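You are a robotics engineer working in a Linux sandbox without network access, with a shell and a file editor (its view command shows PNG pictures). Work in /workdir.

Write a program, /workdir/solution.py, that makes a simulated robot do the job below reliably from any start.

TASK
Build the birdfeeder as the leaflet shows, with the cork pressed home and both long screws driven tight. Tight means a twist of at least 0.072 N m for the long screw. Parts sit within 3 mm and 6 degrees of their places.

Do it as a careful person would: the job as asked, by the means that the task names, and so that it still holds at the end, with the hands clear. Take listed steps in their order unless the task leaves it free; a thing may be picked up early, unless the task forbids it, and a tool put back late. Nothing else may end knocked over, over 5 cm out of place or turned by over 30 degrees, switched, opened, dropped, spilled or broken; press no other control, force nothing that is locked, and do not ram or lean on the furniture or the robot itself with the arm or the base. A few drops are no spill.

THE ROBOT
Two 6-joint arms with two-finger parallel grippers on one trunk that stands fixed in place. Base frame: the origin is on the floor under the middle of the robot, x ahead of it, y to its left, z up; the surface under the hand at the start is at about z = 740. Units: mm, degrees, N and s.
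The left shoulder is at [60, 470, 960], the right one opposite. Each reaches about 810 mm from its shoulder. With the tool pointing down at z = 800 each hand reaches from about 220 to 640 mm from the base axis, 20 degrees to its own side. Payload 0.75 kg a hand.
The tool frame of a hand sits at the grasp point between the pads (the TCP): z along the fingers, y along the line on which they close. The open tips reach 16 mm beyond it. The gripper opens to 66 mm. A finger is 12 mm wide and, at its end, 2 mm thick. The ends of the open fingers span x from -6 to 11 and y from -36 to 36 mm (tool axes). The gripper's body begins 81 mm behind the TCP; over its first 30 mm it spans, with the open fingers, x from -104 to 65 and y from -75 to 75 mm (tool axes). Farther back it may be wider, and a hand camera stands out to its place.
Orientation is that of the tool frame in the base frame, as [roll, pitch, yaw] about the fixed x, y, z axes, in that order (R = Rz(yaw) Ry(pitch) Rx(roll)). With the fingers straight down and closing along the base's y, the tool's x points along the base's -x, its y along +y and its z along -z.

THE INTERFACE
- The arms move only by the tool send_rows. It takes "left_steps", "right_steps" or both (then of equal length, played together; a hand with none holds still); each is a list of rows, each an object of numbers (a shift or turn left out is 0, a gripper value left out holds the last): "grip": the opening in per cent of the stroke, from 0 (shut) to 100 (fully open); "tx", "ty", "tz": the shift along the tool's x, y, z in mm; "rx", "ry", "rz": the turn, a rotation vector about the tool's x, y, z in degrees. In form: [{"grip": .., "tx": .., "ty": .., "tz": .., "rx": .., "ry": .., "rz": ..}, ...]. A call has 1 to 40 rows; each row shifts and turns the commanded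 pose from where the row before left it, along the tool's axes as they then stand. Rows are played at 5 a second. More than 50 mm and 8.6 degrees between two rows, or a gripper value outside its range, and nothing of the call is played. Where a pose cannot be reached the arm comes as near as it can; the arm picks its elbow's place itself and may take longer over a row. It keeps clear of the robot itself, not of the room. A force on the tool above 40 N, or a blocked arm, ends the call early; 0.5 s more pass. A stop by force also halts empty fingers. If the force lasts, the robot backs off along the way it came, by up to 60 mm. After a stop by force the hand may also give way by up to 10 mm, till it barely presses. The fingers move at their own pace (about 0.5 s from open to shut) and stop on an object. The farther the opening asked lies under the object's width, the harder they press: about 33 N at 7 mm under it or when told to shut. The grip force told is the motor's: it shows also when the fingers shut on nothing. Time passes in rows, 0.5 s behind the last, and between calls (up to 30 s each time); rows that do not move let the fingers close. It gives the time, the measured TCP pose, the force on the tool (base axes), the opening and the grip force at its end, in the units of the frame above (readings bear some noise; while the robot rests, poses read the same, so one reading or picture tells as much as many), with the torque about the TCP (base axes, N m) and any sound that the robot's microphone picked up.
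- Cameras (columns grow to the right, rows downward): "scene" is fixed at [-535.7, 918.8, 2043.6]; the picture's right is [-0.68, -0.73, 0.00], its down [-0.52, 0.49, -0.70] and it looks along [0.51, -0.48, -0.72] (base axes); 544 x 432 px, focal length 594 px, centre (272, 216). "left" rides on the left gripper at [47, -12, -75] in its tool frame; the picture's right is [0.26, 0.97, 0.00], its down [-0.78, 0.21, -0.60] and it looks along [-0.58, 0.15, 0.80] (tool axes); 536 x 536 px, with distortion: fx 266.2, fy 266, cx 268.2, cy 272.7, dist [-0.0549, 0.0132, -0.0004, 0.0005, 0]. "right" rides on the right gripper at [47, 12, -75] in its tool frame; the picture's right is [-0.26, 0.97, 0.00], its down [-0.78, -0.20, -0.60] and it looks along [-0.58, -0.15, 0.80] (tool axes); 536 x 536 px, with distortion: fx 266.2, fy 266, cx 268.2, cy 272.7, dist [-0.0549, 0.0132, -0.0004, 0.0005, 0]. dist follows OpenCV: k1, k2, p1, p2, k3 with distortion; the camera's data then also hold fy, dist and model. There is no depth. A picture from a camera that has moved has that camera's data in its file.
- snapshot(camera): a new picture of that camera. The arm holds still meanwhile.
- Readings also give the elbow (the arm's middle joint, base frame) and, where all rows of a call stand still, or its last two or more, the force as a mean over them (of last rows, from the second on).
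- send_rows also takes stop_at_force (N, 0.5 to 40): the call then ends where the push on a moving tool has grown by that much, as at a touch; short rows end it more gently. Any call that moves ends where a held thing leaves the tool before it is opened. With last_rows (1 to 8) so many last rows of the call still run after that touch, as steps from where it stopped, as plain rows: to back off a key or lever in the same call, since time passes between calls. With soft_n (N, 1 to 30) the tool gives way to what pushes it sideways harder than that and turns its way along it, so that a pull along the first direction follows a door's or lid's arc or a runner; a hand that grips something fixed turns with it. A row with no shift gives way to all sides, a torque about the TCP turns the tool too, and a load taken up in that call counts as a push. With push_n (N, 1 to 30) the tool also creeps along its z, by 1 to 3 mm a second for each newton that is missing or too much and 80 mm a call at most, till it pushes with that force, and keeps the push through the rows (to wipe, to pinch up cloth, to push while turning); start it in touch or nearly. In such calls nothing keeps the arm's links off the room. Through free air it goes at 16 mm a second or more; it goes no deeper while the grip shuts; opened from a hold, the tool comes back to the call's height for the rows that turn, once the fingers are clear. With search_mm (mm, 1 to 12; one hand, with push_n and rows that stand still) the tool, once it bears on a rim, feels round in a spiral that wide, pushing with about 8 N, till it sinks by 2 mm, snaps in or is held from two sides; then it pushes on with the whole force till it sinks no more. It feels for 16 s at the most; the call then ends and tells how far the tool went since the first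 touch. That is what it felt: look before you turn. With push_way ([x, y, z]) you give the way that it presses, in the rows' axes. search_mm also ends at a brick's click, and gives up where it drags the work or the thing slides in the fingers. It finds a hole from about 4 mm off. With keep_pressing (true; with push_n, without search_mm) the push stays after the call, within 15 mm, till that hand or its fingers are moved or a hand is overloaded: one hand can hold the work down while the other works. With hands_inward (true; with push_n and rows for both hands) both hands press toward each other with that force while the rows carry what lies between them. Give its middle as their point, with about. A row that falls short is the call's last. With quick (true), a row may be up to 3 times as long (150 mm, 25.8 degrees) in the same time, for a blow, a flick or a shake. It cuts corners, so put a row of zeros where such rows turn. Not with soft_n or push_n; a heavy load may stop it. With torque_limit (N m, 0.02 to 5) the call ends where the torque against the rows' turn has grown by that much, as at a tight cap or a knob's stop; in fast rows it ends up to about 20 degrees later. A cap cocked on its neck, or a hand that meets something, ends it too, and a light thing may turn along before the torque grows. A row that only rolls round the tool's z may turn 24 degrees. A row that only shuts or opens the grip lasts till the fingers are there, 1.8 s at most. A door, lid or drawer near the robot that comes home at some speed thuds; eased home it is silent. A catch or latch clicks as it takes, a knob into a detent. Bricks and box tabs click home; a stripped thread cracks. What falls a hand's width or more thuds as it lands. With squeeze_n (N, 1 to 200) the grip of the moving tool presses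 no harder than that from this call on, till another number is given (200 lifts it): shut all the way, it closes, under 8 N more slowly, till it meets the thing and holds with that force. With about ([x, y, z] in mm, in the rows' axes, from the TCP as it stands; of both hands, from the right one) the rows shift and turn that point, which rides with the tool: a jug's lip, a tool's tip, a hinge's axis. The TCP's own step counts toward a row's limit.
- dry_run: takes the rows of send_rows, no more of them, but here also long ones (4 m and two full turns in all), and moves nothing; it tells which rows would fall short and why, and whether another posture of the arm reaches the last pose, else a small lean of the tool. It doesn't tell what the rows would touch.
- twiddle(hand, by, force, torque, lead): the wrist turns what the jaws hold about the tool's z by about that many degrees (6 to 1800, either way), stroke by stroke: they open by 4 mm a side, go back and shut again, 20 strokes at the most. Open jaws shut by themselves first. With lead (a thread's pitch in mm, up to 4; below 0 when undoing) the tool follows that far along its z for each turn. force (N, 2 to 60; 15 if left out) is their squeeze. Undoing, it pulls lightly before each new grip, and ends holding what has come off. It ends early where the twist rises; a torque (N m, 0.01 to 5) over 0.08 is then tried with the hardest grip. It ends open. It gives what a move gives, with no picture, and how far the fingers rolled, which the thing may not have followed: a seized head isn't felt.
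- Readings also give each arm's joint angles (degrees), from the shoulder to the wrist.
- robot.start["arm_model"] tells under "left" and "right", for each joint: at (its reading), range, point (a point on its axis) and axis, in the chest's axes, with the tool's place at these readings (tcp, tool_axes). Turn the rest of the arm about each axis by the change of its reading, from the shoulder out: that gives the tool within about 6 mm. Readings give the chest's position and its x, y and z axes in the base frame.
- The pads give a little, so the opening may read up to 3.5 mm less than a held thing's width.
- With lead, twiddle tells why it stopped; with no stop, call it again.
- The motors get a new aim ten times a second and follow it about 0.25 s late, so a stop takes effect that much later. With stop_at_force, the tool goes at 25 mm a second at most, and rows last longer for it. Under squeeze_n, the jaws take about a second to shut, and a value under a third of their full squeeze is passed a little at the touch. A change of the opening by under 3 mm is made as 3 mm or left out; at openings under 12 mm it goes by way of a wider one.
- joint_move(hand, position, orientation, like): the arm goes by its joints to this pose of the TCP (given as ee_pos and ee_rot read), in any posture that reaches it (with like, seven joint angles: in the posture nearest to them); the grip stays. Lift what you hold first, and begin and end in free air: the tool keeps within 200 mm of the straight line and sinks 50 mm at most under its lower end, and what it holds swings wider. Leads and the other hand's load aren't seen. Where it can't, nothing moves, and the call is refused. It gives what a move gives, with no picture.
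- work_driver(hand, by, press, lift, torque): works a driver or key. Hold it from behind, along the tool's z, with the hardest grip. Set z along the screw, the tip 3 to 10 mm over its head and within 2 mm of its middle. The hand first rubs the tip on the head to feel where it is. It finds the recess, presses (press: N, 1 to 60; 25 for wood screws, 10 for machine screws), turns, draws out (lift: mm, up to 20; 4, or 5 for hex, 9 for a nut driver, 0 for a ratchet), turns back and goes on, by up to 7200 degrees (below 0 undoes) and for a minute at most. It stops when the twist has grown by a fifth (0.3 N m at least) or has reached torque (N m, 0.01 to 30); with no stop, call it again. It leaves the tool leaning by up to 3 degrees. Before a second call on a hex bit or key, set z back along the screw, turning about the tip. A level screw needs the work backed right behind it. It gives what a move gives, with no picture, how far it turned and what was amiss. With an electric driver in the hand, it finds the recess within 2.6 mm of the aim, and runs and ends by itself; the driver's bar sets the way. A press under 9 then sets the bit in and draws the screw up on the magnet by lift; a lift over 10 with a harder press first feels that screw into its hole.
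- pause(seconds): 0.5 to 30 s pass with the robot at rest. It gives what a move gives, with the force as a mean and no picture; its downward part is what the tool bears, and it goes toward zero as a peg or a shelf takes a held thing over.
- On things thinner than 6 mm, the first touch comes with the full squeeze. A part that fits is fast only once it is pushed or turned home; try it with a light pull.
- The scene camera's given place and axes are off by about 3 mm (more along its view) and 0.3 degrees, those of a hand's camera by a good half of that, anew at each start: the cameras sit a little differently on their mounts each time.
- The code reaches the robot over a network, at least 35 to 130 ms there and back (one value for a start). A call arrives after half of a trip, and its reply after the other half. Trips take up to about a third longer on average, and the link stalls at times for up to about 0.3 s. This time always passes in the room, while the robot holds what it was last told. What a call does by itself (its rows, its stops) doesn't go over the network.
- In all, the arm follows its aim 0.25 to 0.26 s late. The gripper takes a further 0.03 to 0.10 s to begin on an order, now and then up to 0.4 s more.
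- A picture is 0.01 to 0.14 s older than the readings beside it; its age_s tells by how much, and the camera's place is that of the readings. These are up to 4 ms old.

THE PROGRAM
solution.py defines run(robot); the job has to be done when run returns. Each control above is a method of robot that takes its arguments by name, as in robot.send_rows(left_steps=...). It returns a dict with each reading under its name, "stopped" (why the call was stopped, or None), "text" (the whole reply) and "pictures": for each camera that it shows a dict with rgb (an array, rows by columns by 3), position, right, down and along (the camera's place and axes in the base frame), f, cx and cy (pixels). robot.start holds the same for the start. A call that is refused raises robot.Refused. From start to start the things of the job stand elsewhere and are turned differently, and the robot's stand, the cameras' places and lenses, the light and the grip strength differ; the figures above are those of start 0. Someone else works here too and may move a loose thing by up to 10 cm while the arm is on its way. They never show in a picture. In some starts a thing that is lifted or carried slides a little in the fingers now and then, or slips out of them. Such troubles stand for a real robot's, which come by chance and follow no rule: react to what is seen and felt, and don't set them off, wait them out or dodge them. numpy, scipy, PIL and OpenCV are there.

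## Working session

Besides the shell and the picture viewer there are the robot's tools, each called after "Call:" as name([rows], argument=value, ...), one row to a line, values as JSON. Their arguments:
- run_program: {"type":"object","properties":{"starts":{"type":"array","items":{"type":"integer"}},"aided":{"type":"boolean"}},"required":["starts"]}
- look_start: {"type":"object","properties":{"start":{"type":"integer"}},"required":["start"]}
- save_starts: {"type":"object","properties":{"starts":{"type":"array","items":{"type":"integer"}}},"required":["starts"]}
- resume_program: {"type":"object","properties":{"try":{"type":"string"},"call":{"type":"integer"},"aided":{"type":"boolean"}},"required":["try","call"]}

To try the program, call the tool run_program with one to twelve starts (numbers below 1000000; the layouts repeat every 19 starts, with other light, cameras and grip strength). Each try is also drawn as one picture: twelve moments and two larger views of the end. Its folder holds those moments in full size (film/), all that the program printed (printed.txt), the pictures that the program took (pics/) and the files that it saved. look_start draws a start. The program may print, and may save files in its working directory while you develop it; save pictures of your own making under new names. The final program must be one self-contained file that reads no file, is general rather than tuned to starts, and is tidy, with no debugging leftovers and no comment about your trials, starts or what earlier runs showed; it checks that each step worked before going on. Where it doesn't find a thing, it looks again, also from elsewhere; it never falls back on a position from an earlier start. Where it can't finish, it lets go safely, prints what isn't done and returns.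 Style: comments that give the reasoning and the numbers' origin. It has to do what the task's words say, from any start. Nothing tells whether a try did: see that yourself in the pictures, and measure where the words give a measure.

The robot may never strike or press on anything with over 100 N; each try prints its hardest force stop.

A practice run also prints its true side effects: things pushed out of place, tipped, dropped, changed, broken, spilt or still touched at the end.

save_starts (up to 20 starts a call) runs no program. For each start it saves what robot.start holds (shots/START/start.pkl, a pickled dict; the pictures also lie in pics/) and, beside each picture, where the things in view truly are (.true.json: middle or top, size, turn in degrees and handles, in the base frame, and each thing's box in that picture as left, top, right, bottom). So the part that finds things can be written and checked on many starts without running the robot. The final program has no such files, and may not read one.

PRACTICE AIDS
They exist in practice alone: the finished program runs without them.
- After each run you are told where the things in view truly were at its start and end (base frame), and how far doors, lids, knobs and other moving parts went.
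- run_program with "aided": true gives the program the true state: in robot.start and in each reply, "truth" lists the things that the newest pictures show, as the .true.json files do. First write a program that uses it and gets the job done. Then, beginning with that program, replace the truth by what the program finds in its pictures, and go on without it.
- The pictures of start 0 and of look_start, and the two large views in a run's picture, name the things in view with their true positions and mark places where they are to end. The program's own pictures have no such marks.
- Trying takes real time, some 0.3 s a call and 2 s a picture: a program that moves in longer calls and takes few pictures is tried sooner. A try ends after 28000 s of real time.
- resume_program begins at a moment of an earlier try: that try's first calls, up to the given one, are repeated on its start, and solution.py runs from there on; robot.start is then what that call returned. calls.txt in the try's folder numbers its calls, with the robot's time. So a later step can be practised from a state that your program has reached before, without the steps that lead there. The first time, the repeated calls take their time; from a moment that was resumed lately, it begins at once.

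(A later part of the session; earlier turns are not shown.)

```bash
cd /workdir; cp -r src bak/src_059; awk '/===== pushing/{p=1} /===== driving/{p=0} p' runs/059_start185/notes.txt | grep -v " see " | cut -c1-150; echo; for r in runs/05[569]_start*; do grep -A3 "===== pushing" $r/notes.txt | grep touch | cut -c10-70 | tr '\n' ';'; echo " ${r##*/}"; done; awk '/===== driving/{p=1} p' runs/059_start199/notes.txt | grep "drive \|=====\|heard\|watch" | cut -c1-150
```

```text
457 1087 ===== pushing the feeder
457 1087 touch left 0.44 [ -54.1  -0. -171.7]
463 1108   slide base 293 124 [-0. -6.]
465 1112   slide base 174 105 [-0. -6.]
465 1112   settle [ 0.12 0.11 -0.85]
466 1115   settle [-0.78 0.2  0.22]
470 1132   slide base 248 90 [-0. -6.]
470 1132 pushed [ 349.4 -164.7 739.8] 89.31
470 1132 watch left 1 [7.87]
470 1132 watch right 29 [1.11 1.23 1.24]
472 1138 head [ 0.01 0.04 -1.95 -0.14 -0.03 0. ] [0.3 0.3 0.41 0.18 0.26 0.14]
472 1138 watch left 21 [1.15 1.17 1.2 ]
472 1138 watch right 7 [1.04 1.38 1.74]
474 1146 head [ 0.05 -0.03 -1.66 0.2  0.3  0. ] [0.31 0.3 0.57 0.21 0.34 0.14]

touch left 0.46 [ -54.1  -0. -171.7]; 055_start153
touch left 0.53 [ -54.1  -0. -171.7]; 055_start154
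touch left 0.45 [ -54.1  -0. -171.7]; 055_start155
touch left 0.50 [ -54.1  -0. -171.7]; 055_start156
touch left 0.56 [ -54.1  -0. -171.7]; 055_start157
touch left 0.50 [ -54.1  -0. -171.7]; 055_start158
 055_start159
touch left 0.54 [ -54.1  -0. -171.7]; 055_start160
touch left 2.76 [ -54.1  -0. -171.7]; 055_start161
touch left 0.62 [ -54.1  -0. -171.7]; 055_start162
touch left 0.54 [ -54.1  -0. -171.7]; 055_start163
touch left 1.10 [ -54.1  -0. -171.7]; 055_start164
touch left 0.53 [ -54.1  -0. -171.7]; 056_start165
touch left 0.50 [ -54.1  -0. -171.7]; 056_start166
touch left 0.71 [ 0. -35.  0.]; 056_start167
touch left 0.55 [ -54.1  -0. -171.7]; 056_start168
touch left 0.54 [ -54.1  -0. -171.7]; 056_start169
touch left 0.53 [ -54.1  -0. -171.7]; 056_start170
touch left 0.61 [ -54.1  -0. -171.7]; 056_start171
touch left 0.53 [ -54.1  -0. -171.7]; 056_start172
touch left 0.52 [ -54.1  -0. -171.7]; 056_start173
touch left 0.46 [ -54.1  -0. -171.7]; 056_start174
touch left 0.50 [ -54.1  -0. -171.7]; 056_start175
 056_start180
touch left 0.69 [ -54.1  -0. -171.7]; 059_start176
touch left 0.49 [ -54.1  -0. -171.7]; 059_start177
touch left 0.50 [ -54.1  -0. -171.7]; 059_start178
touch left 0.53 [ -54.1  -0. -171.7]; 059_start179
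touch left 0.59 [ -54.1  -0. -171.7]; 059_start181
touch left 0.54 [ -54.1  -0. -171.7]; 059_start182
touch left 1.21 [ -54.1  -0. -171.7]; 059_start183
touch left 0.56 [ -54.1  -0. -171.7]; 059_start184
touch left 0.44 [ -54.1  -0. -171.7]; 059_start185
touch left 0.51 [ 0. -35.  0.]; 059_start186
touch left 0.62 [ -54.1  -0. -171.7]; 059_start187
touch left 1.54 [ -54.1  -0. -171.7]; 059_start199
483 1216 ===== driving a screw
494 1252 watch left 7 [1.83 1.95 1.95]
503 1274 drive 0 None [-0.22, 0.07, 0.0] [4.8, 3.2, 8.9] 7.66 [-1.6  0.88 -6.03 -1.05 -0.56 -0.03]
504 1277 drive 0 None [-0.15, 0.0, 0.09] [3.8, 2.9, 8.0] 9.55 [-1.67 1.24 -7.92 -1.26 -0.75 -0.03]
505 1280 drive 0 None [0.06, -0.09, 0.09] [5.8, 4.6, 8.6] 11.32 [-1.27 1.48 -9.7 -1.46 -1.05 -0.04]
506 1282 heard click
506 1282 drive 0 None [-0.15, -0.27, 0.33] [5.8, 4.5, 9.9] 12.23 [ -1.72  1.53 -10.6  -1.85 -0.87  0.74]
507 1283 ===== driving a screw
509 1292 watch left 9 [1.45 1.72 1.86]
518 1309 drive 0 None [-0.13, 0.06, 0.15] [5.1, 6.9, 10.1] 4.33 [ 0.8 -0.63 -4.28 -1.03 -1.08 0.19]
519 1312 drive 0 None [-0.13, 0.08, 0.17] [6.3, 8.2, 9.6] 4.33 [ 0.66 -0.76 -4.27 -1.23 -1.18 0.19]
520 1316 drive 1 None [-0.05, -0.09, 0.06] [3.8, 5.3, 14.8] 4.35 [ 0.46 -0.59 -4.3 -1.83 -1.96 -0.11]
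521 1317 watch left 1 [7.32]
522 1317 ===== driving a screw
524 1320 watch left 9 [1.49 1.79 1.91]
534 1339 drive 0 None [-0.25, 0.13, 0.09] [4.7, 7.0, 7.9] 3.50 [ 0.28 -0.55 -0.81 -0.8 -0.77 0.05]
535 1341 drive 0 None [-0.19, 0.18, 0.11] [5.0, 8.3, 10.3] 4.29 [-0.01 -0.96 -1.6 -1.1 -1.07 0.04]
536 1344 drive 0 None [-0.1, 0.01, 0.11] [3.7, 4.0, 8.8] 4.28 [-0.04 -1.03 -1.59 -1.2 -1.16 0.04]
537 1348 drive 1 None [-0.2, -0.09, 0.06] [3.9, 3.3, 10.7] 4.32 [ 0.23 -0.69 -1.64 -1.7 -1.85 -0.06]
538 1349 watch left 1 [7.32]
539 1349 ===== driving a screw
541 1353 watch left 9 [1.49 1.77 1.89]
551 1372 drive 0 None [-0.07, -0.01, 0.13] [6.7, 7.8, 8.6] 4.18 [-2.4 -0.54 -5.33 -0.93 -1.18 0.14]
552 1375 drive 0 None [0.09, -0.1, 0.1] [2.4, 3.0, 4.7] 4.26 [-3.68 -0.18 -5.41 -1.13 -1.37 -0.06]
553 1379 drive 1 None [0.0, -0.03, 0.05] [2.0, 4.1, 9.5] 4.10 [-2.95 0.07 -5.24 -1.74 -2.16 -0.16]
554 1380 watch left 1 [7.32]
555 1380 ===== driving a screw
557 1383 watch left 9 [1.49 1.78 1.89]
569 1406 drive 0 None [-0.07, -0.32, 0.14] [7.9, 9.1, 6.7] 12.14 [ -0.67 -3.03 -11.45 -1.15 -0.86 -0.23]
570 1409 drive 0 None [-0.16, -0.09, 0.11] [6.7, 7.7, 8.8] 11.93 [ -2.59 -2.59 -11.23 -1.25 -0.96 -0.33]
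571 1413 drive 1 None [-0.32, 0.05, 0.01] [1.5, 1.7, 11.3] 12.20 [ -5.45  1.75 -11.51 -1.05 -1.15 -0.54]
572 1414 watch left 1 [7.32]
573 1414 ===== driving a screw
575 1418 watch left 9 [1.5 1.79 1.91]
585 1437 drive 0 None [0.11, -0.2, 0.05] [6.3, 6.9, 5.0] 4.93 [ 1.55 -1.21 -2.26 -1.21 -1.24 -0.24]
586 1439 drive 0 None [-0.01, -0.11, 0.09] [3.7, 4.8, 7.1] 6.49 [-0.1  1.58 -3.83 -1.11 -1.54 -0.25]
587 1442 drive 0 None [0.26, -0.34, 0.11] [0.6, -1.0, 4.3] 9.07 [-1.49 -0.46 -6.4 -1.61 -1.74 -0.37]
588 1445 drive 0 None [0.38, -0.48, 0.17] [-3.4, -5.7, 3.2] 11.41 [-1.43 0.29 -8.75 -1.82 -2.24 -0.38]
589 1447 heard click
589 1447 drive 0 None [0.26, -0.55, 0.38] [-3.3, -6.2, 4.0] 11.72 [-1.27 3.18 -9.05 -2.1 -2.16 0.51]
590 1448 ===== putting the driver away
592 1456 watch left 1 [2.]
```

```bash
cd /workdir; cat tmp/cfg.json; ls; wc -l src/*; ls runs | tail -20
```

```text
{"troubles":8}
bak
dev
pics
runs
shots
solution.py
src
start0
tmp
   110 src/a_geom.py
   145 src/b_shape.py
   144 src/c_parts.py
   258 src/d_arm.py
   231 src/e_view.py
   180 src/f_hand.py
    83 src/g_space.py
   162 src/h_bench.py
   127 src/i_find.py
   238 src/j_survey.py
   293 src/k_plan.py
   429 src/l_moves.py
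   470 src/m_job.py
  2870 total
056_start171
056_start172
056_start173
056_start174
056_start175
056_start180
057_start180
058_start180
059_start176
059_start177
059_start178
059_start179
059_start181
059_start182
059_start183
059_start184
059_start185
059_start186
059_start187
059_start199
```

```bash
cd /workdir; cat src/m_job.py
```

```text
# ----------------------------------------------------------------------------
# The job.
# ----------------------------------------------------------------------------
# The base is where neither arm reaches all of it, so it is drawn near, with its ridge across the
# robot's front: there the left arm reaches both gables' seats and the right arm the roof's.
SITE = np.array([338.0, 30.0])
TIGHT = 0.072            # N m, as the task asks
WRIST_FRICTION = 0.13    # N m; the most that the wrist's twist reads with nothing to resist it
FOOTPRINT = Shape([box(-110, 110, -107.3, 107.3, 0, 28, False)], step=8)


class Job(Handling):
    def __init__(self, robot):
        super().__init__(robot)
        self.fast = []        # the cork once it is home, and the screws once they are tight

    def loose(self):
        return [t for t in self.bench.things if t.parent is None and t.kind in SEATS]

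    def seats(self, kind, feeder=None):
        feeder = self.feeder(kind) if feeder is None else feeder
        taken = [t.seat for t in self.bench.of(kind) if t.seat is not None]
        free = [seat for seat in SEATS[kind] if all(np.linalg.norm((seat - other)[:3, 3]) > 10 for other in taken)]
        # A screw slides the last part of its way by itself: lower down, the fingers would meet the hanger.
        short = 58 if kind is SCREW else 0
        return [Goal(feeder @ seat @ likeness, kind.entry, seat, likeness, short) for seat in free for likeness in likenesses(kind)]

    def spots(self, thing, way=()):
        """Free places on the table, off the base's way, from which a hand can later take the thing to its seat."""
        kind, at = thing.kind, thing.pose()[:2, 3]
        if kind in (PANE, SCREW, DRIVER):
            return []  # they do not stand by themselves
        seats, onward = self.seats(kind, way[-1] if way else None), []
        for hand, grasp in itertools.product(self.bench.hands, grasps(kind)):
            cost = grasp.cost + min(strain(hand, shifted(seat.T @ grasp.T, (seat.entry + HOVER) * EZ)) for seat in seats)
            if cost < 8 and not grasp.rough:
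                onward.append((cost, hand, grasp))
        onward = sorted(onward, key=lambda option: option[0])[:40]
        solids = self.bench.solids([thing]) + [(FOOTPRINT, T) for T in way]
        grid = [np.array([x, y]) for x in range(265, 581, 35) for y in range(-440, 521, 40)]
        goals, holder = [], thing.parent if thing.parent in self.bench.hands else None
        for xy, yaw in itertools.product(grid, range(0, kind.symmetry, 45)):
            T = flat(*xy, TABLE, yaw) @ kind.rests[0]
            if holder and all(strain(holder, T @ likeness @ inv(thing.T)) > 25 for likeness in likenesses(kind)):
                continue
            if all(gap(thing.shape, T, *solid, 14) >= 14 for solid in solids):
                cramped = (25 - min(25, *(gap(thing.shape, T, *solid, 25) for solid in solids))) / 1.5
                later = min((cost + strain(hand, T @ grasp.T) for cost, hand, grasp in onward), default=0)
                goals.append(Goal(T, 0, cost=later + cramped + np.linalg.norm(xy - at) / 200 + (max(310 - xy[0], 0) / 40) ** 2))
        goals.sort(key=lambda goal: goal.cost)
        return [Goal(goal.T @ likeness, 0, cost=goal.cost) for goal in goals[:120] for likeness in likenesses(kind)]

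    def recover(self):
        """After trouble: notes what has left the fingers, and draws the hands back from what they touch."""
        for hand in self.bench.hands:
            thing = hand.held
            if thing and not hand.grasp.holds(hand.width):
                thing.pass_to(None, spread(10, 10))
                thing.lost, hand.held = True, None
            if self.bench.space(hand, postures=[]).room(hand.q, hand.width, hand.load()) < 10:
                with contextlib.suppress(Trouble):
                    hand.retreat(shifted(hand.pose(), 30 * EZ)) if hand.held else hand.back_off(40)

    def persist(self, what, done, step, tries=8):
        """Repeats a step, which goes on from however things then stand, till done() holds."""
        for _ in range(tries):
            if done():
                return
            checkpoint(self, what)  # DEV
            try:
                for thing in self.bench.things:
                    if thing.lost:
                        self.survey.find_again(thing)
                if not done():
                    step()
            except Trouble as trouble:
                print(f'{what}: {trouble}')
                note('TROUBLE', what, trouble)  # DEV
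                self.recover()
        if not done():
            raise Trouble(f'gave up on {what}')

    def move(self, thing, goals, limit=60.0):
        """Takes the thing, if it is not held yet, to one of the goals; False if no grasp serves for any."""
        chosen = plan(self.bench, thing, goals, limit) if goals else None
        if chosen:
            hand, grasp, goal = chosen
            if hand.held is None:
                self.take(hand, thing, grasp)
            if hand.held is thing:
                (self.set_down if goal.seat is None else self.seat)(hand, goal)
        return bool(chosen)

    def unseat(self, kind, limit):
        """The roof or the hanger counts as not fitted if it has slid off its seat by that much; tells whether it has."""
        part, = self.bench.of(kind)
        if part.seat is not None and misfit(part.shape, part.T, part.seat).max() > limit:
            part.seat = None
        return part.seat is None

    def right_up(self, hand, gable):
        """Pushed out by over 6 degrees, a gable may jam in its pocket. The held pane, turned flat to it and
        15 mm down its outer face, strokes it upright. They touch 10.5 mm from the gable's middle."""
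        def tool(lean, yaw, out, up):
            contact = pose((-10.5 - out, 0, GABLE_HEIGHT + up), turn(EY, lean))
            return self.base.pose() @ gable.seat @ contact @ flat(0, 0, -15, yaw) @ inv(hand.held.T)

        clear = GABLE_HEIGHT * lean_of(gable) * DEG + 8
        ways = [[tool(lean, yaw, *at) for at in ((clear, 40), (clear, 0), (-1, 0), (8, 0), (8, 40))]
                for lean in (0, 15, 25) for yaw in (-90, 90)]
        way = min(ways, key=lambda poses: max(strain(hand, T) for T in poses))
        postures = [hand.joints_for(T) for T in way]
        self.bench.make_way(hand, postures)
        self.bench.travel(hand, postures[0])
        for T in way[1:]:
            hand.go(T, STEADY / 2)
        gable.put(self.base, gable.seat, spread(0.4, (0.3, 2, 0.3)))

    def fit(self, kind):
        """Seats one more part of the kind. One that only an awkward grasp takes there goes by way of the
        table, and so does one that fails again and again; but a pane goes no more easily into its rack."""
        waiting = [t for t in self.bench.of(kind) if t.seat is None]
        thing = max(waiting, key=lambda t: (t.parent in self.bench.hands, t.pose()[0, 3]))
        limits, failures = iter([15]), itertools.count(1)

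        def step():
            held = thing.parent in self.bench.hands
            if kind is SCREW and len(waiting) == 2 and self.unseat(HANGER, 4.0):
                self.clear_hands()
                self.fit_all(HANGER)
            elif held and kind is PANE and max(map(lean_of, self.bench.of(GABLE))) > 6:
                self.right_up(thing.parent, max(self.bench.of(GABLE), key=lean_of))
            elif held and kind is not PANE and next(failures) % (3 if kind is SCREW else 2) == 0:
                self.put_away(thing.parent)
            elif not (self.move(thing, self.seats(kind), next(limits, 60)) or self.move(thing, self.spots(thing))
                      or self.rake(thing) or self.move(thing, self.seats(kind))):
                thing.lost = thing.parent is None
                raise Trouble('it is out of reach')

        self.persist(f'the {kind.name}', lambda: thing.seat is not None, step, 10)

    def fit_all(self, kind):
        while any(thing.seat is None for thing in self.bench.of(kind)):
            self.fit(kind)

    def ways(self):
        """Ways for the base to a site, as (cost, poses, loose things in the way); the cheapest is returned."""
        start, loose = self.base.pose(), self.loose()
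        fixed = self.bench.solids(loose + [self.base])
        margins = [min(6, gap(FOOTPRINT, start, *solid) - 1) for solid in fixed]
        nearest = wrap(-90 - yaw_of(start), 180)
        options = []
        for dx, dy, turned, bend, (begin, end) in itertools.product(
                (-10, 0, 10, 25), range(-50, 31, 10), [nearest] + [nearest - math.copysign(180, nearest)] * (abs(nearest) > 50),
                ((0, 0), (0, -40), (0, 40), (-50, 0)), ((0, 1), (0, 0.5), (0.5, 1))[:3 if abs(nearest) > 15 else 1]):
            cost = (dx / 12) ** 2 + (dy / 20) ** 2 + abs(turned) / 60 + np.abs(bend).sum() / 80 + 0.3 * (end - begin < 1)
            options.append((cost, SITE + (dx, dy), turned, np.array(bend), begin, end))
        best = (math.inf, None, None)
        for cost, site, turned, bend, begin, end in sorted(options, key=lambda option: option[0]):
            if cost >= best[0]:
                break
            way = [flat(*start[:2, 3] + t * (site - start[:2, 3]) + 4 * t * (1 - t) * bend, TABLE,
                        yaw_of(start) + turned * np.clip((t - begin) / (end - begin), 0, 1)) for t in np.linspace(0, 1, 15)[1:]]
            onward = [shifted(way[-1], -by * EY) for by in (60, 120, 180)]
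            if all(gap(FOOTPRINT, T, *solid, 6) >= margin for T in way[::-1] + onward for solid, margin in zip(fixed, margins)):
                # What would be left between the base and the robot's stand is in the way, too.
                blocking = [t for t in loose if any(gap(FOOTPRINT, T, t.shape, t.pose(), 12) < 12
                                                    for T in way + [shifted(way[-1], -30 * EX)])]
                cost += sum(1 if t.kind is WEDGE else 4 for t in blocking)
                if cost < best[0]:
                    best = (cost, way, blocking)
        if best[1] is None:
            raise Trouble('there is no free way for the base')
        note('way', best[0], best[1][-1][:2, 3], [t.kind.name for t in best[2]])  # DEV
        return best[1:]

    def drag(self, way):
        """Takes the base by a wall and slides it as far along the way as one grasp allows."""
        options = []
        for hand in self.bench.hands:
            planner = Planner(self.bench, hand, self.base)
            for grasp in grasps(BASE):
                strains = [strain(hand, T @ grasp.T) for T in [self.base.pose()] + way]
                joints = [hand.joints_for(T @ grasp.T) for T in [self.base.pose()] + way]
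                count = next((k for k, q in enumerate(joints) if q is None or k and np.abs(q - joints[k - 1]).max() > 40), len(joints)) - 1
                if count > 0:
                    # Pulled off its line of travel, the base twists in the fingers.
                    lever = np.cross(unit(way[-1][:3, 3] - self.base.pose()[:3, 3]), self.base.pose()[:3, :3] @ grasp.T[:3, 3])[2]
                    cost = grasp.cost + max(strains[:count + 1]) + (lever / 50) ** 2 + (len(way) - count) + 8 * (count < len(way))
                    options.append((cost, planner, grasp, count))
        best, least = None, math.inf
        for cost, planner, grasp, count in sorted(options, key=lambda option: option[0]):
            if cost < least:
                last = way[count - 1] @ grasp.T
                cost += planner.taking(grasp) + planner.crowding(
                    planner.after, [(T @ grasp.T, grasp.opening, ()) for T in way[count - 1::-3]]
                    + [(planner.hand.standoff(last, grasp.depth + 10), grasp.opening, ())])
            if cost < least:
                best, least = (planner.hand, grasp, count), cost
        if best is None:
            raise Trouble('the base is out of reach')
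        hand, grasp, count = best
        note('drag', hand.name, least, grasp.T[:3, 3], count)  # DEV
        self.bench.make_way(hand, [hand.joints_for(T @ grasp.T) for T in way[count - 1::-3]])
        if self.reach_for(hand, self.base, grasp):
            self.close_on(hand, self.base, grasp)
            hand.held = None
            try:
                path = [hand.joints_for(T @ inv(self.base.T), 1.0) for T in way[:count]]
                hand.follow([q for q in path if q is not None], STEADY, touch=True)
            finally:
                hand.held = self.base
                self.let_go(hand, None, spread(1, 1))
                T = self.base.pose()
                self.base.put(None, flat(*T[:2, 3], TABLE, yaw_of(T)), lying(BASE, 4, 3))
            self.base.lost = not self.look([hand], self.base)
            note('dragged', self.base.T[:3, 3], yaw_of(self.base.T))  # DEV

    def base_near(self):
        T = self.base.pose()
        dx, dy = T[:2, 3] - SITE
        return not self.base.lost and -18 < dx < 32 and -58 < dy < 38 and abs(wrap(yaw_of(T) + 90, 180)) < 7

    def clear_away(self, thing, way):
        """Takes a thing off the base's way, by the easiest means first. The wedge comes first in the leaflet,
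        so it may go straight to its seat."""
        seats = self.seats(WEDGE) if thing.kind is WEDGE else []
        if not self.move(thing, seats, 9):
            spots = self.spots(thing, way)
            if not (self.move(thing, spots, 25) or self.rake(thing) or self.move(thing, spots + seats)
                    or thing.parent and self.move(thing, self.spots(thing))):
                raise Trouble(f'the {thing.kind.name} is in the way and out of reach')

    def bring_base(self):
        def step():
            way, blocking = self.ways()
            blocking = [hand.held for hand in self.bench.hands if hand.held] + sorted(blocking, key=lambda t: t.kind is not WEDGE)
            if blocking:
                self.clear_away(blocking[0], way)
            else:
                self.drag(way)

        self.persist('the base', self.base_near, step, 14)

    def touch(self, thing, touches, shove=np.zeros(3)):
        """Brings the fingers' ends to the best of some poses at the thing, from which they can also go on
        by the shove. Returns that hand and pose, or None if the thing was not where it was thought."""
        options = [(touch.cost + max(strain(hand, shifted(thing.pose() @ touch.T, by)) for by in (shove, 20 * EZ)), hand, touch)
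                   for hand in self.bench.hands if hand.held is None for touch in touches]
        planners, best, least = {hand: Planner(self.bench, hand, thing) for hand in self.bench.hands}, None, 60.0
        for cost, hand, touch in sorted(options, key=lambda option: option[0]):
            if cost < least:
                poses = [shifted(thing.pose() @ touch.T, share * shove) for share in (0.33, 0.67, 1)]
                cost += planners[hand].taking(touch) + planners[hand].crowding(planners[hand].after, [(T, touch.opening, ()) for T in poses])
            if cost < least:
                best, least = (hand, touch), cost
        if best is None:
            raise Trouble(f'the {thing.kind.name} is out of reach')
        note('touch', best[0].name, least, tw(inv(DOWN_T) @ best[1].T)[3:])  # DEV
        self.bench.make_way(best[0], [best[0].joints_for(shifted(thing.pose() @ best[1].T, shove))])
        return best if self.reach_for(best[0], thing, best[1]) else None

    def push(self, thing, touches, way, distance, slack):
        """Pushes a thing over the table by the distance; the fingers start `slack` mm short of it."""
        hand, touch = self.touch(thing, touches, (distance + slack) * way) or (None, None)
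        if hand:
            start = thing.pose()
            try:
                hand.go(shifted(start @ touch.T, (distance + slack) * way), STEADY / 2, touch=True)
            finally:
                gone = max((hand.pose() - start @ touch.T)[:3, 3] @ way - slack, 0)
                thing.put(None, shifted(start, gone * way), lying(thing.kind, 4, 3))
            hand.back_off(75, 40)
            thing.lost = not self.look([hand], thing)
            note('pushed', thing.T[:3, 3], yaw_of(thing.T))  # DEV

    def rake(self, thing):
        """Close to the stand no hand fits round the wedge. The shut fingers, leaning away from the stand by
        their own taper, reach its near slope and draw it out as far as there is room. False if that is no help."""
        if thing.kind is not WEDGE or thing.parent is not None or thing.pose()[0, 3] > 240:
            return False
        near, solids = -math.copysign(1, thing.pose()[0, 1]), self.bench.solids([thing])
        way = -near * thing.pose()[:3, 1]
        room = next((by for by in range(0, 55, 3) if any(gap(thing.shape, shifted(thing.pose(), by * way), *solid, 1) < 1
                                                         for solid in solids)), 55) - 4
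        touches = [Grasp((0, near * (y + 5.5), 31.8 - 0.955 * y), 90 + 90 * s, pitch, -s * near * roll, 0, 0, 45,
                         cost=(12 - y) / 2, round_=True)
                   for y in (5, 7, 9, 12) for s in SIGNS for pitch in range(-30, 31, 10) for roll in (16, 20, 24)]
        if room > 10:
            self.push(thing, touches, way, room, 4)
        return room > 10

    def press(self, hand, force):
        """Presses straight down; tells whether something snapped. The robot's own pressing ends at 30 N. For
        more, the hand is sent 60 mm down, which the force stop cuts short at some 50 N."""
        way = hand.firm_way()
        if force <= 30:
            reply = hand.send([{}] * 12, push_n=force, push_way=way.tolist())
        else:
            reply = hand.send(shifts([force / 8 * way] * 8))
        note('press', force, reply['stopped'], reply[hand.name + '_force'])  # DEV
        hand.withdraw(-35 * way)
        return 'snap' in (reply.get('heard') or '')

    def press_cork(self):
        """The cork snaps as it goes home, and the loose roof may slide under the push."""
        (cork,), (roof,) = self.bench.of(CORK), self.bench.of(ROOF)
        touches = [Grasp((0, 0, 26 + 5 * abs(math.sin(pitch * DEG))), yaw, pitch, 0, 14, 14, 12, cost=(pitch / 12) ** 2)
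                   for yaw in range(0, 360, 30) for pitch in range(-30, 31, 10)]
        forces = iter((30, 50, 60, 70, 70, 70))

        def step():
            self.fit_all(ROOF)
            hand, touch = self.touch(cork, touches) or (None, None)
            if hand:
                force = next(forces)
                snapped = self.press(hand, force)
                hand.back_off(30)
                hand.open_to(OPENING)
                self.belief.loosen(roof.block, lying(ROOF, 2, 1))
                self.belief.loosen(cork.block, spread((0.5, 0.5, 2), (2, 2, 0.1)))
                self.review(roof, self.base, cork)
                # Home, the cap's underside lies on the ridge; vision then has it within a millimetre.
                proud = (cork.T - inv(roof.seat) @ cork.seat)[2, 3]
                note('pressed', snapped, proud, tw(inv(roof.seat) @ roof.T))  # DEV
                if snapped or force > 50 and proud < 1:
                    self.fast.append(cork)
                self.unseat(ROOF, 1.8)

        self.persist('pressing the cork', lambda: cork in self.fast, step, 5)
        self.fit_all(ROOF)

    def heads(self, screw, shove=np.zeros(3)):
        """The driver's poses on the screw's head."""
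        head = flat(*apply(screw.pose(), (0, 0, SCREW_LENGTH)) + shove)
        return [Goal(head @ flat(0, 0, 0, yaw), 0, np.eye(4), flat(0, 0, 0, yaw), kept=True) for yaw in range(0, 360, 30)]

    def short_of_reach(self, limit):
        """How far the feeder has to go to the right for the right arm to stand the driver on both screws
        within that limit of strain."""
        hand, grasp = self.bench.right, grasps(DRIVER)[0]
        for by in range(0, 300, 5):
            hovers = [[shifted(goal.T @ grasp.T, HOVER * EZ) for goal in self.heads(screw, -by * EY)] for screw in self.bench.of(SCREW)]
            if all(min(strain(hand, T) for T in poses) < limit for poses in hovers):
                return by
        raise Trouble('the driver cannot reach the screws')

    def push_feeder(self):
        """Both open fingers push low on the end wall, which keeps the feeder straight. Beside a rack they
        have to be closer together, or higher up."""
        def step():
            end = math.copysign(1, self.base.pose()[1, 0])
            touches = [Grasp((end * 119, 0, z), 90 + 90 * end * s, s * pitch, 0, width, width, 20, cost=z / 3 - width / 10)
                       for s in SIGNS for pitch in (25, 35, 45, 55) for width in (OPENING, 45, 25) for z in (14, 21)]
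            self.push(self.base, touches, -end * self.base.pose()[:3, 0], self.short_of_reach(0.2), 7)

        self.persist('pushing the feeder', lambda: not self.base.lost and self.short_of_reach(0.9) == 0, step, 4)

    def run_driver(self, approach):
        """The driver runs while its bit is pressed on, and sinks by 1.8 mm a call, till its clutch slips with
        a click. The wrist then bears the screw's twist. Tells whether that is enough with the screw down, and
        how deep the bit went. Where it stops sinking it is led round once, in case it has missed the recess."""
        hand, depth, stalls, twisted = approach.hand, -math.inf, 0, False
        way = hand.firm_way(hand.held.T[:3, 3])
        circle = np.diff([np.zeros(3)] + [turn(EZ, 25 * k) @ EX * 3.2 for k in range(15)] + [np.zeros(3)] * 2, axis=0)
        try:
            for _ in range(14):
                reply = hand.send(shifts(circle) if stalls else [{}] * 10, push_n=8, push_way=way.tolist())
                before, depth = depth, FLOOR + SCREW_LENGTH - (hand.held.pose() - self.base.pose())[2, 3]
                note('drive', stalls, reply['stopped'], reply[hand.name + '_wrist_torque'], reply[hand.name + '_force'], depth, tw(inv(approach.place()) @ hand.held.pose()))  # DEV
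                confirmed = twisted or 'click' in (reply.get('heard') or '')
                twisted = reply[hand.name + '_wrist_torque'][2] > TIGHT + WRIST_FRICTION and depth > THREAD / 2
                stalls = stalls + 1 if depth < before + 0.7 and not twisted else 0
                if reply['stopped'] or approach.miss() > 8 or stalls > 1:
                    break
                if twisted and confirmed:
                    return True, depth
            return False, depth
        finally:
            hand.withdraw(-35 * way)

    def drive(self, screw):
        """A bit that sinks all the way and meets no twist has come down beside the head. After two such
        misses the aim is led round, by as much as the recess catches."""
        (driver,), (roof,), (hanger,) = (self.bench.of(kind) for kind in (DRIVER, ROOF, HANGER))
        misses = []

        def head():
            return flat(*apply(screw.pose(), (0, 0, SCREW_LENGTH)))

        def step():
            chosen = plan(self.bench, driver, self.heads(screw), 60)
            if chosen is None:
                raise Trouble('the driver cannot reach')
            hand, grasp, goal = chosen
            if hand.held is None:
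                self.take(hand, driver, grasp)
            if hand.held is driver:
                approach = Approach(self, hand, goal, head, [self.base, roof, hanger, screw])
                aside = 2.6 * scout(len(misses), 1)
                approach.align(5, 1.2, aside)
                approach.observe()
                approach.align(4, 1.0, aside)
                approach.go(-3, aside)
                tight, depth = self.run_driver(approach)
                if tight:
                    self.fast.append(screw)
                    return
                self.stand(screw, screw.seat, 2.5 if depth > THREAD / 2 else 1.0)
                if depth < THREAD / 2:
                    approach.jog()
                else:
                    misses.append(aside)
                self.review(screw, hanger, roof)

        self.persist('driving a screw', lambda: screw in self.fast, step, 10)

    def put_away(self, hand):
        """What the hand holds goes back where it came from, or onto a free place of the table."""
        thing = hand.held
        if thing:
            step = functools.partial(self.put_back, hand) if thing.home else lambda: self.move(thing, self.spots(thing))
            self.persist(f'putting the {thing.kind.name} away', lambda: hand.held is None, step, 4)

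    def drive_screws(self):
        self.push_feeder()
        for screw in self.bench.of(SCREW):
            self.belief.loosen(screw.block, spread((0.1, 0.1, 0.5), (0.3, 0.3, 0.1)))
            self.review(screw, *self.bench.of(HANGER), *self.bench.of(ROOF))
            note('head', tw(inv(screw.seat) @ screw.T), sds(self.belief.doubt(self.base, screw)))  # DEV
        for screw in sorted(self.bench.of(SCREW), key=lambda screw: screw.pose()[1, 3]):
            self.drive(screw)
        self.put_away(self.bench.right)

    def take_stock(self):
        self.survey.take_stock()
        self.base = self.survey.base

    def clear_hands(self):
        for hand in self.bench.hands:
            try:
                self.put_away(hand)
                self.bench.park(hand)
            except Trouble as trouble:
                print(f'Not clear: {trouble}')

    def run(self):
        steps = [('finding the kit', self.take_stock), ('placing the base', self.bring_base)]
        for kind in SEATS:
            steps.append((f'fitting the {kind.name}', functools.partial(self.fit_all, kind)))
            if kind is CORK:
                steps.append(('pressing the cork', self.press_cork))
        steps.append(('driving the screws', self.drive_screws))
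        steps = steps[getattr(self, 'stage', 0):]  # DEV
        try:
            while steps:
                steps[0][1]()
                steps.pop(0)
                self.stage = getattr(self, 'stage', 0) + 1  # DEV
        except Trouble as trouble:
            print(f'Stopped: {trouble}. Not done: ' + ', '.join(name for name, _ in steps) + '.')
        self.clear_hands()
        if not steps:
            print('The birdfeeder is built.')


def run(robot):
    Job(robot).run()
```

```bash
cd /workdir; grep -n "=====\|TROUBLE\|heard" runs/059_start185/notes.txt | tail -30; python dev/tr.py 059_start185 470 541 "feeder base@" | cut -c1-220 | head -90
```

```text
21: 36   98 ===== the base
50: 62  174 ===== the base
64: 77  208 ===== the perch
97:106  271 ===== the perch
129:141  359 ===== the gable
156:169  420 ===== the gable
183:199  499 ===== the pane
223:227  558 ===== the pane
264:258  631 ===== the roof
300:288  697 ===== the cork
332:318  761 ===== pressing the cork
342:325  785 heard snap
350:331  796 ===== the roof
386:362  863 ===== the hanger
417:391  925 ===== the screw
457:423 1000 ===== the screw
498:457 1087 ===== pushing the feeder
523:474 1146 ===== driving a screw
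556:501 1220 heard click
558:502 1221 ===== driving a screw
581:517 1252 heard click
583:518 1253 ===== putting the driver away
470 snap  slide base 248 90 [-0. -6.]; pushed [ 349.4 -164.7 739.8] 89.31 || fee(349 -169 754 y-91 t0)
472 snap  see r roof MOVED 393 > 575 [ 1.33 -0.1 0.03 -0.01 0.02 -0.19]; head [ 0.01 0.04 -1.95 -0.14 -0.03 0. ] [0.3 0.3 0.41 0.18 0.26 0.14] 
474 snap  see r base MOVED 0 > 96 [ 2.81 -2.62 0.03 -0. -0. 0.78]; head [ 0.05 -0.03 -1.66 0.2 0.3 0. ] [0.31 0.3 0.57 0.21 0.34 0.14]; ===== driving a screw; plan driver right co 
479 snap  see r driver block MOVED 0 > 200 [ 0.19 1.83 -0.55 0.03 -0.05 0.07];  see r driver MOVED 105 > 150 [ 0.51 1.99 0.82 1.02 -0.11 -0.33] 
482 send grip driver 41.60 [-0.22 0.35 1.39 -0.13 -0.1 0.23] 
488 snap  see rl base MOVED 840 > 1012 [-2.15 0.25 0.08 0.01 0.12 0.54];  off [ 0.3 -0.2 21.3 -0.1 -0.1 0.1] sd [0.64 0.81 0.23 0.34 0.27 0.35] 
489 send  go 5 [-0.74 1.93 -1.69 0.39 0.23 0.01] 
490 send  go 5 [-0.39 -2.34 1.43 -0.42 0.07 0.09] 
491 send  go 5 [-2.59 2.55 -2.04 0.4 0.33 -0.09] 
493 snap  off [-3.35 2.51 2.82 0.18 0.15 -0.09] sd [0.5 0.68 0.19 0.29 0.21 0.32] 
494 send  go 4 [-1.82 1.92 -1.45 0.53 0.32 -0.11] 
495 send  go 4 [-1.56 0.72 -0.4 0.13 0.44 0.17] 
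496 send  go 4 [-0.46 0.91 -0.2 0.22 0.14 -0.02] 
497 send  go -3 [ 0.36 -0.59 2.74 0.01 -0.05 -0.11] 
498 send drive 0 None [-0.11, 0.13, 0.09] [6.1, 3.7, 9.9] 4.62 [-0.85 -0.81 -2.69 -1.02 -0.67 -0.37] 
499 send drive 0 None [0.03, -0.08, 0.12] [6.9, 3.5, 8.8] 6.16 [-0.4 -0.76 -4.22 -1.32 -0.84 -0.52] 
500 send drive 0 None [0.09, -0.28, 0.12] [6.2, 1.5, 7.2] 8.83 [-0.45 -0.5 -6.89 -1.53 -0.93 -0.49] 
501 send heard click; drive 0 None [-0.06, -0.15, 0.32] [6.2, 4.1, 11.6] 8.99 [ 1.56 2.94 -7.05 -1.74 -0.94 0.38] 
502 send ===== driving a screw; plan driver right cost 0.19 grasp [ 0. 0. -90.] goal [349.8 -89.8 886.3] 90.00 0.00 || fee(348 -170 754 y-92 t0)
506 snap  see rl base MOVED 544 > 950 [-1.13 0.82 0.11 -0. -0.05 -0.48];  see rl driver MOVED 99 > 239 [-0.38 -3.59 -0.08 -1.45 0.21 0.47];  off [ 0.8 -5.1 22.9 -1.7 0.1 0.4] sd [ 
507 send  go 5 [-1.02 0.75 -0.19 -0.06 0.21 0.05] 
508 send  go 5 [ 0.12 -1.13 -1.79 -0.07 0.2 0.15] 
510 snap  off [-0.78 -1.46 3.26 -0.32 0.19 0.23] sd [0.39 1.05 0.21 0.45 0.15 0.65] 
511 send  go 4 [-0.19 -1.64 -0.69 -0.18 0.24 -0.07] 
512 send  go 4 [-0.38 0.31 -0.56 0.1 0.2 0.14] 
513 send  go -3 [ 0.64 -1.22 1.68 -0.19 -0.07 -0.19] 
514 send drive 0 None [0.01, 0.04, 0.11] [8.1, 8.1, 8.1] 4.32 [ 0.84 -1.27 -2.6 -1.05 -1.11 -0.4 ] 
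515 send drive 0 None [0.0, 0.04, 0.12] [7.7, 9.5, 11.0] 5.91 [ 0.59 -1.36 -4.19 -1.24 -1.19 -0.46] 
516 send drive 0 None [0.08, -0.04, 0.15] [7.9, 8.5, 9.4] 7.83 [ 0.77 -1.13 -6.1 -1.35 -1.47 -0.73] 
517 send heard click; drive 0 None [-0.04, -0.15, 0.22] [5.4, 7.9, 10.9] 9.45 [ 1.95 2.02 -7.73 -1.66 -1.39 0.21] 
518 send ===== putting the driver away || fee(310 -165 754 y-120 t0)
522 snap  see rl driver block MOVED 0 > 301 [-0.27 3.9 -0.45 -0. -0.08 -0.23];  see rl driver MOVED 176 > 308 [-1.81 -5.44 0.17 -2.22 0.77 0.47];  off [-3.2 -8.1 87.3 -2.5 1. 0.9] 
523 send  go 67.74 [-1.2 -0.06 -3.04 0.24 0.33 -0.27] 
524 send  go 67.74 [-0.76 1.75 -1.1 0.41 0.21 -0.04] 
526 snap  see rl driver block MOVED 59 > 329 [ 0.42 -2.6 -0.12 0.01 -0.03 0.12];  off [-1.7 4.1 66.9 0.2 0.1 -0.2] sd [0.54 1.14 0.33 0.53 0.29 0.62] 
527 send  go 67.74 [-1.25 1.67 -1.41 0.51 0.35 0.02] 
528 send  go 67.74 [-1.46 0.78 -0.37 0.3 0.26 -0. ] 
529 send  go 67.74 [ 0.12 -0.2 0.01 0.09 0.08 -0.04] 
530 send  go 57.24 [ 0.3 -0.84 -1.49 -0.03 0.01 -0.14] 
531 send  go 37.16 [ 0.67 -0.87 -2.31 0.12 0.05 0.09] 
532 send  go 18.58 [ 0.7 -0.88 -2.09 0.1 0.1 0.04] 
533 send  go 0.00 [ 0.89 -1.6 0.77 -0.02 0.07 -0.08] 
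```

```bash
cd /workdir; grep -n "drive\|TROUBLE\|jog" runs/059_start199/notes.txt | cut -c1-220 | tail -50; cat dev/tr.py
```

```text
533:489 1233   see r driver block  212 [ 0.08 0.19 -0.46 0.02 -0.04 -0.01]
534:489 1233   see r driver MOVED 94 > 143 [ 0.93 2.16 0.49 0.73 -0.27 -0.36]
537:491 1241 grip driver 41.50 [-0.21 0.12 0.89 -0.18 0.22 -0.1 ]
538:493 1247   see r driver MOVED 96 > 148 [-0.26 3.36 -2.09 1.02 0.03 -0.34]
544:497 1261   see rl driver  232 [-1.04 -0.09 0.04 -0.03 0.37 0.11]
551:500 1266   see rl driver  259 [-0.41 -0.06 0.01 -0.02 0.15 -0.08]
555:503 1274 drive 0 None [-0.22, 0.07, 0.0] [4.8, 3.2, 8.9] 7.66 [-1.6  0.88 -6.03 -1.05 -0.56 -0.03]
556:504 1277 drive 0 None [-0.15, 0.0, 0.09] [3.8, 2.9, 8.0] 9.55 [-1.67 1.24 -7.92 -1.26 -0.75 -0.03]
557:505 1280 drive 0 None [0.06, -0.09, 0.09] [5.8, 4.6, 8.6] 11.32 [-1.27 1.48 -9.7 -1.46 -1.05 -0.04]
559:506 1282 drive 0 None [-0.15, -0.27, 0.33] [5.8, 4.5, 9.9] 12.23 [ -1.72  1.53 -10.6  -1.85 -0.87  0.74]
561:507 1283 plan driver right cost 0.17 grasp [ 0.  0. -90.]  goal [338.1 -84.1 887.7] 90.00 0.00
567:511 1292   see rl driver MOVED 155 > 205 [-0.28 -1.64 0.72 -0.62 0.1  0.02]
575:515 1300   see rl driver  206 [-0.3 -0.15 0.  -0.07 0.12 -0.17]
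579:518 1309 drive 0 None [-0.13, 0.06, 0.15] [5.1, 6.9, 10.1] 4.33 [ 0.8 -0.63 -4.28 -1.03 -1.08 0.19]
580:519 1312 drive 0 None [-0.13, 0.08, 0.17] [6.3, 8.2, 9.6] 4.33 [ 0.66 -0.76 -4.27 -1.23 -1.18 0.19]
581:520 1316 drive 1 None [-0.05, -0.09, 0.06] [3.8, 5.3, 14.8] 4.35 [ 0.46 -0.59 -4.3 -1.83 -1.96 -0.11]
588:522 1317 plan driver right cost 0.11 grasp [ 0.  0. -90.]  goal [337.5 -83.6 885. ] 90.00 0.00
594:526 1320   see rl driver  191 [-0.01 0.03 -0.  0.01 0.  0.1 ]
601:529 1326   see rl driver  199 [ 0.05 -0.  -0.  -0.  -0.02 -0.05]
607:534 1339 drive 0 None [-0.25, 0.13, 0.09] [4.7, 7.0, 7.9] 3.50 [ 0.28 -0.55 -0.81 -0.8 -0.77 0.05]
608:535 1341 drive 0 None [-0.19, 0.18, 0.11] [5.0, 8.3, 10.3] 4.29 [-0.01 -0.96 -1.6 -1.1 -1.07 0.04]
609:536 1344 drive 0 None [-0.1, 0.01, 0.11] [3.7, 4.0, 8.8] 4.28 [-0.04 -1.03 -1.59 -1.2 -1.16 0.04]
610:537 1348 drive 1 None [-0.2, -0.09, 0.06] [3.9, 3.3, 10.7] 4.32 [ 0.23 -0.69 -1.64 -1.7 -1.85 -0.06]
617:539 1349 plan driver right cost 0.16 grasp [ 0.  0. -90.]  goal [337.7 -83.6 888.7] 90.00 0.00
623:543 1353   see rl driver  196 [ 0.  -0.03 -0.  -0.02 0.  -0.05]
632:548 1363   see rl driver  198 [-0.03 -0.04 -0.  -0.02 0.01 -0.04]
636:551 1372 drive 0 None [-0.07, -0.01, 0.13] [6.7, 7.8, 8.6] 4.18 [-2.4 -0.54 -5.33 -0.93 -1.18 0.14]
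637:552 1375 drive 0 None [0.09, -0.1, 0.1] [2.4, 3.0, 4.7] 4.26 [-3.68 -0.18 -5.41 -1.13 -1.37 -0.06]
638:553 1379 drive 1 None [0.0, -0.03, 0.05] [2.0, 4.1, 9.5] 4.10 [-2.95 0.07 -5.24 -1.74 -2.16 -0.16]
645:555 1380 plan driver right cost 0.15 grasp [ 0.  0. -90.]  goal [337.7 -84.3 886.9] 90.00 0.00
651:559 1383   see rl driver  205 [-0.  -0.01 -0.  -0.  0.  0. ]
660:564 1393   see rl driver  198 [ 0.02 -0.02 -0.  -0.01 -0.01 -0.02]
666:569 1406 drive 0 None [-0.07, -0.32, 0.14] [7.9, 9.1, 6.7] 12.14 [ -0.67 -3.03 -11.45 -1.15 -0.86 -0.23]
667:570 1409 drive 0 None [-0.16, -0.09, 0.11] [6.7, 7.7, 8.8] 11.93 [ -2.59 -2.59 -11.23 -1.25 -0.96 -0.33]
668:571 1413 drive 1 None [-0.32, 0.05, 0.01] [1.5, 1.7, 11.3] 12.20 [ -5.45  1.75 -11.51 -1.05 -1.15 -0.54]
675:573 1414 plan driver right cost 0.12 grasp [ 0.  0. -90.]  goal [337.6 -83.5 885. ] 90.00 0.00
681:577 1418   see rl driver  175 [-0.01 0.07 -0.01 0.03 0.  -0.02]
690:582 1428   see rl driver  200 [ 0.01 0.05 -0.01 0.02 -0.  -0.05]
694:585 1437 drive 0 None [0.11, -0.2, 0.05] [6.3, 6.9, 5.0] 4.93 [ 1.55 -1.21 -2.26 -1.21 -1.24 -0.24]
695:586 1439 drive 0 None [-0.01, -0.11, 0.09] [3.7, 4.8, 7.1] 6.49 [-0.1  1.58 -3.83 -1.11 -1.54 -0.25]
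696:587 1442 drive 0 None [0.26, -0.34, 0.11] [0.6, -1.0, 4.3] 9.07 [-1.49 -0.46 -6.4 -1.61 -1.74 -0.37]
697:588 1445 drive 0 None [0.38, -0.48, 0.17] [-3.4, -5.7, 3.2] 11.41 [-1.43 0.29 -8.75 -1.82 -2.24 -0.38]
699:589 1447 drive 0 None [0.26, -0.55, 0.38] [-3.3, -6.2, 4.0] 11.72 [-1.27 3.18 -9.05 -2.1 -2.16 0.51]
700:590 1448 ===== putting the driver away
702:594 1456   see rl driver block  244 [-0.09 -0.12 -0.59 0.02 -0.04 -0.02]
703:594 1456   see rl driver MOVED 192 > 248 [ 0.53 -1.43 -0.04 -0.61 -0.22 0.6 ]
707:598 1462   see rl driver block MOVED 0 > 263 [ 0.1 -0.87 -0.34 0.02 -0.03 -0.04]
708:598 1462   see rl driver  245 [ 0.13 -0.1 -0.02 -0.04 -0.05 0.01]
712:603 1470   see rl driver block  271 [-0.06 -0.08 -0.12 0.01 -0.02 0. ]
713:603 1470   see rl driver  258 [ 0.05 -0.02 -0.01 -0.01 -0.01 -0.07]
"python dev/tr.py RUN first last names [all]: notes merged with the truth (centre in the base's true frame or, with @, the room's)"
import sys, glob, pickle, numpy as np, re
sys.path.insert(0,'/workdir/dev')
import wrap as W
run=glob.glob('/workdir/runs/'+sys.argv[1]+'*')[0]; a,b=int(sys.argv[2]),int(sys.argv[3]); names=sys.argv[4].split(',')
L=W.load(run); N=open(run+'/notes.txt').read().split('\n')
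first=int(N[0].split()[0]) if L[0][2]['t']>0 else 0
notes={}
for l in N:
    m=re.match(r'\s*(\d+)\s+(\d+) (.*)',l)
    if m and (len(sys.argv)>5 or not re.match(r'  see(?!.*MOVED)|  settle|watch',m[3])): notes.setdefault(int(m[1]),[]).append(re.sub(r' +',' ',m[3]))
base=None; prev=None
for n in range(max(first,0),min(b+1,len(L)+first)):
    name,k,r=L[n-first]; tr=r.get('truth',[])
    for t in tr:
        if t['name']=='feeder base': base=t
    if n<a: continue
    out=[]
    for nm in names:
        for t in tr:
            if nm.strip('@') in t['name'] and 'yaw' in t and 'driver' not in t['name'].replace(nm.strip('@'),'') :
                c=np.array(t['centre']); yaw=t['yaw']
                if '@' not in nm:
                    y=np.radians((base['yaw']+180)%180-180 if base['yaw']>0 else base['yaw']); d=c-base['centre']
                    if np.hypot(*d[:2])>200: continue
                    c=[d[0]*np.cos(y)+d[1]*np.sin(y),-d[0]*np.sin(y)+d[1]*np.cos(y),c[2]-740]; yaw=(yaw-base['yaw']+90)%180-90
                out.append('%s(%.0f %.0f %.0f y%.0f t%s)'%(nm[:3],*c,yaw,t.get('tilt')))
    s=' '.join(out); show=s!=prev; prev=s
    if n in notes or show: print(n,name[:4],'; '.join(notes.get(n,[]))[:170],('|| '+s) if show else '')
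```

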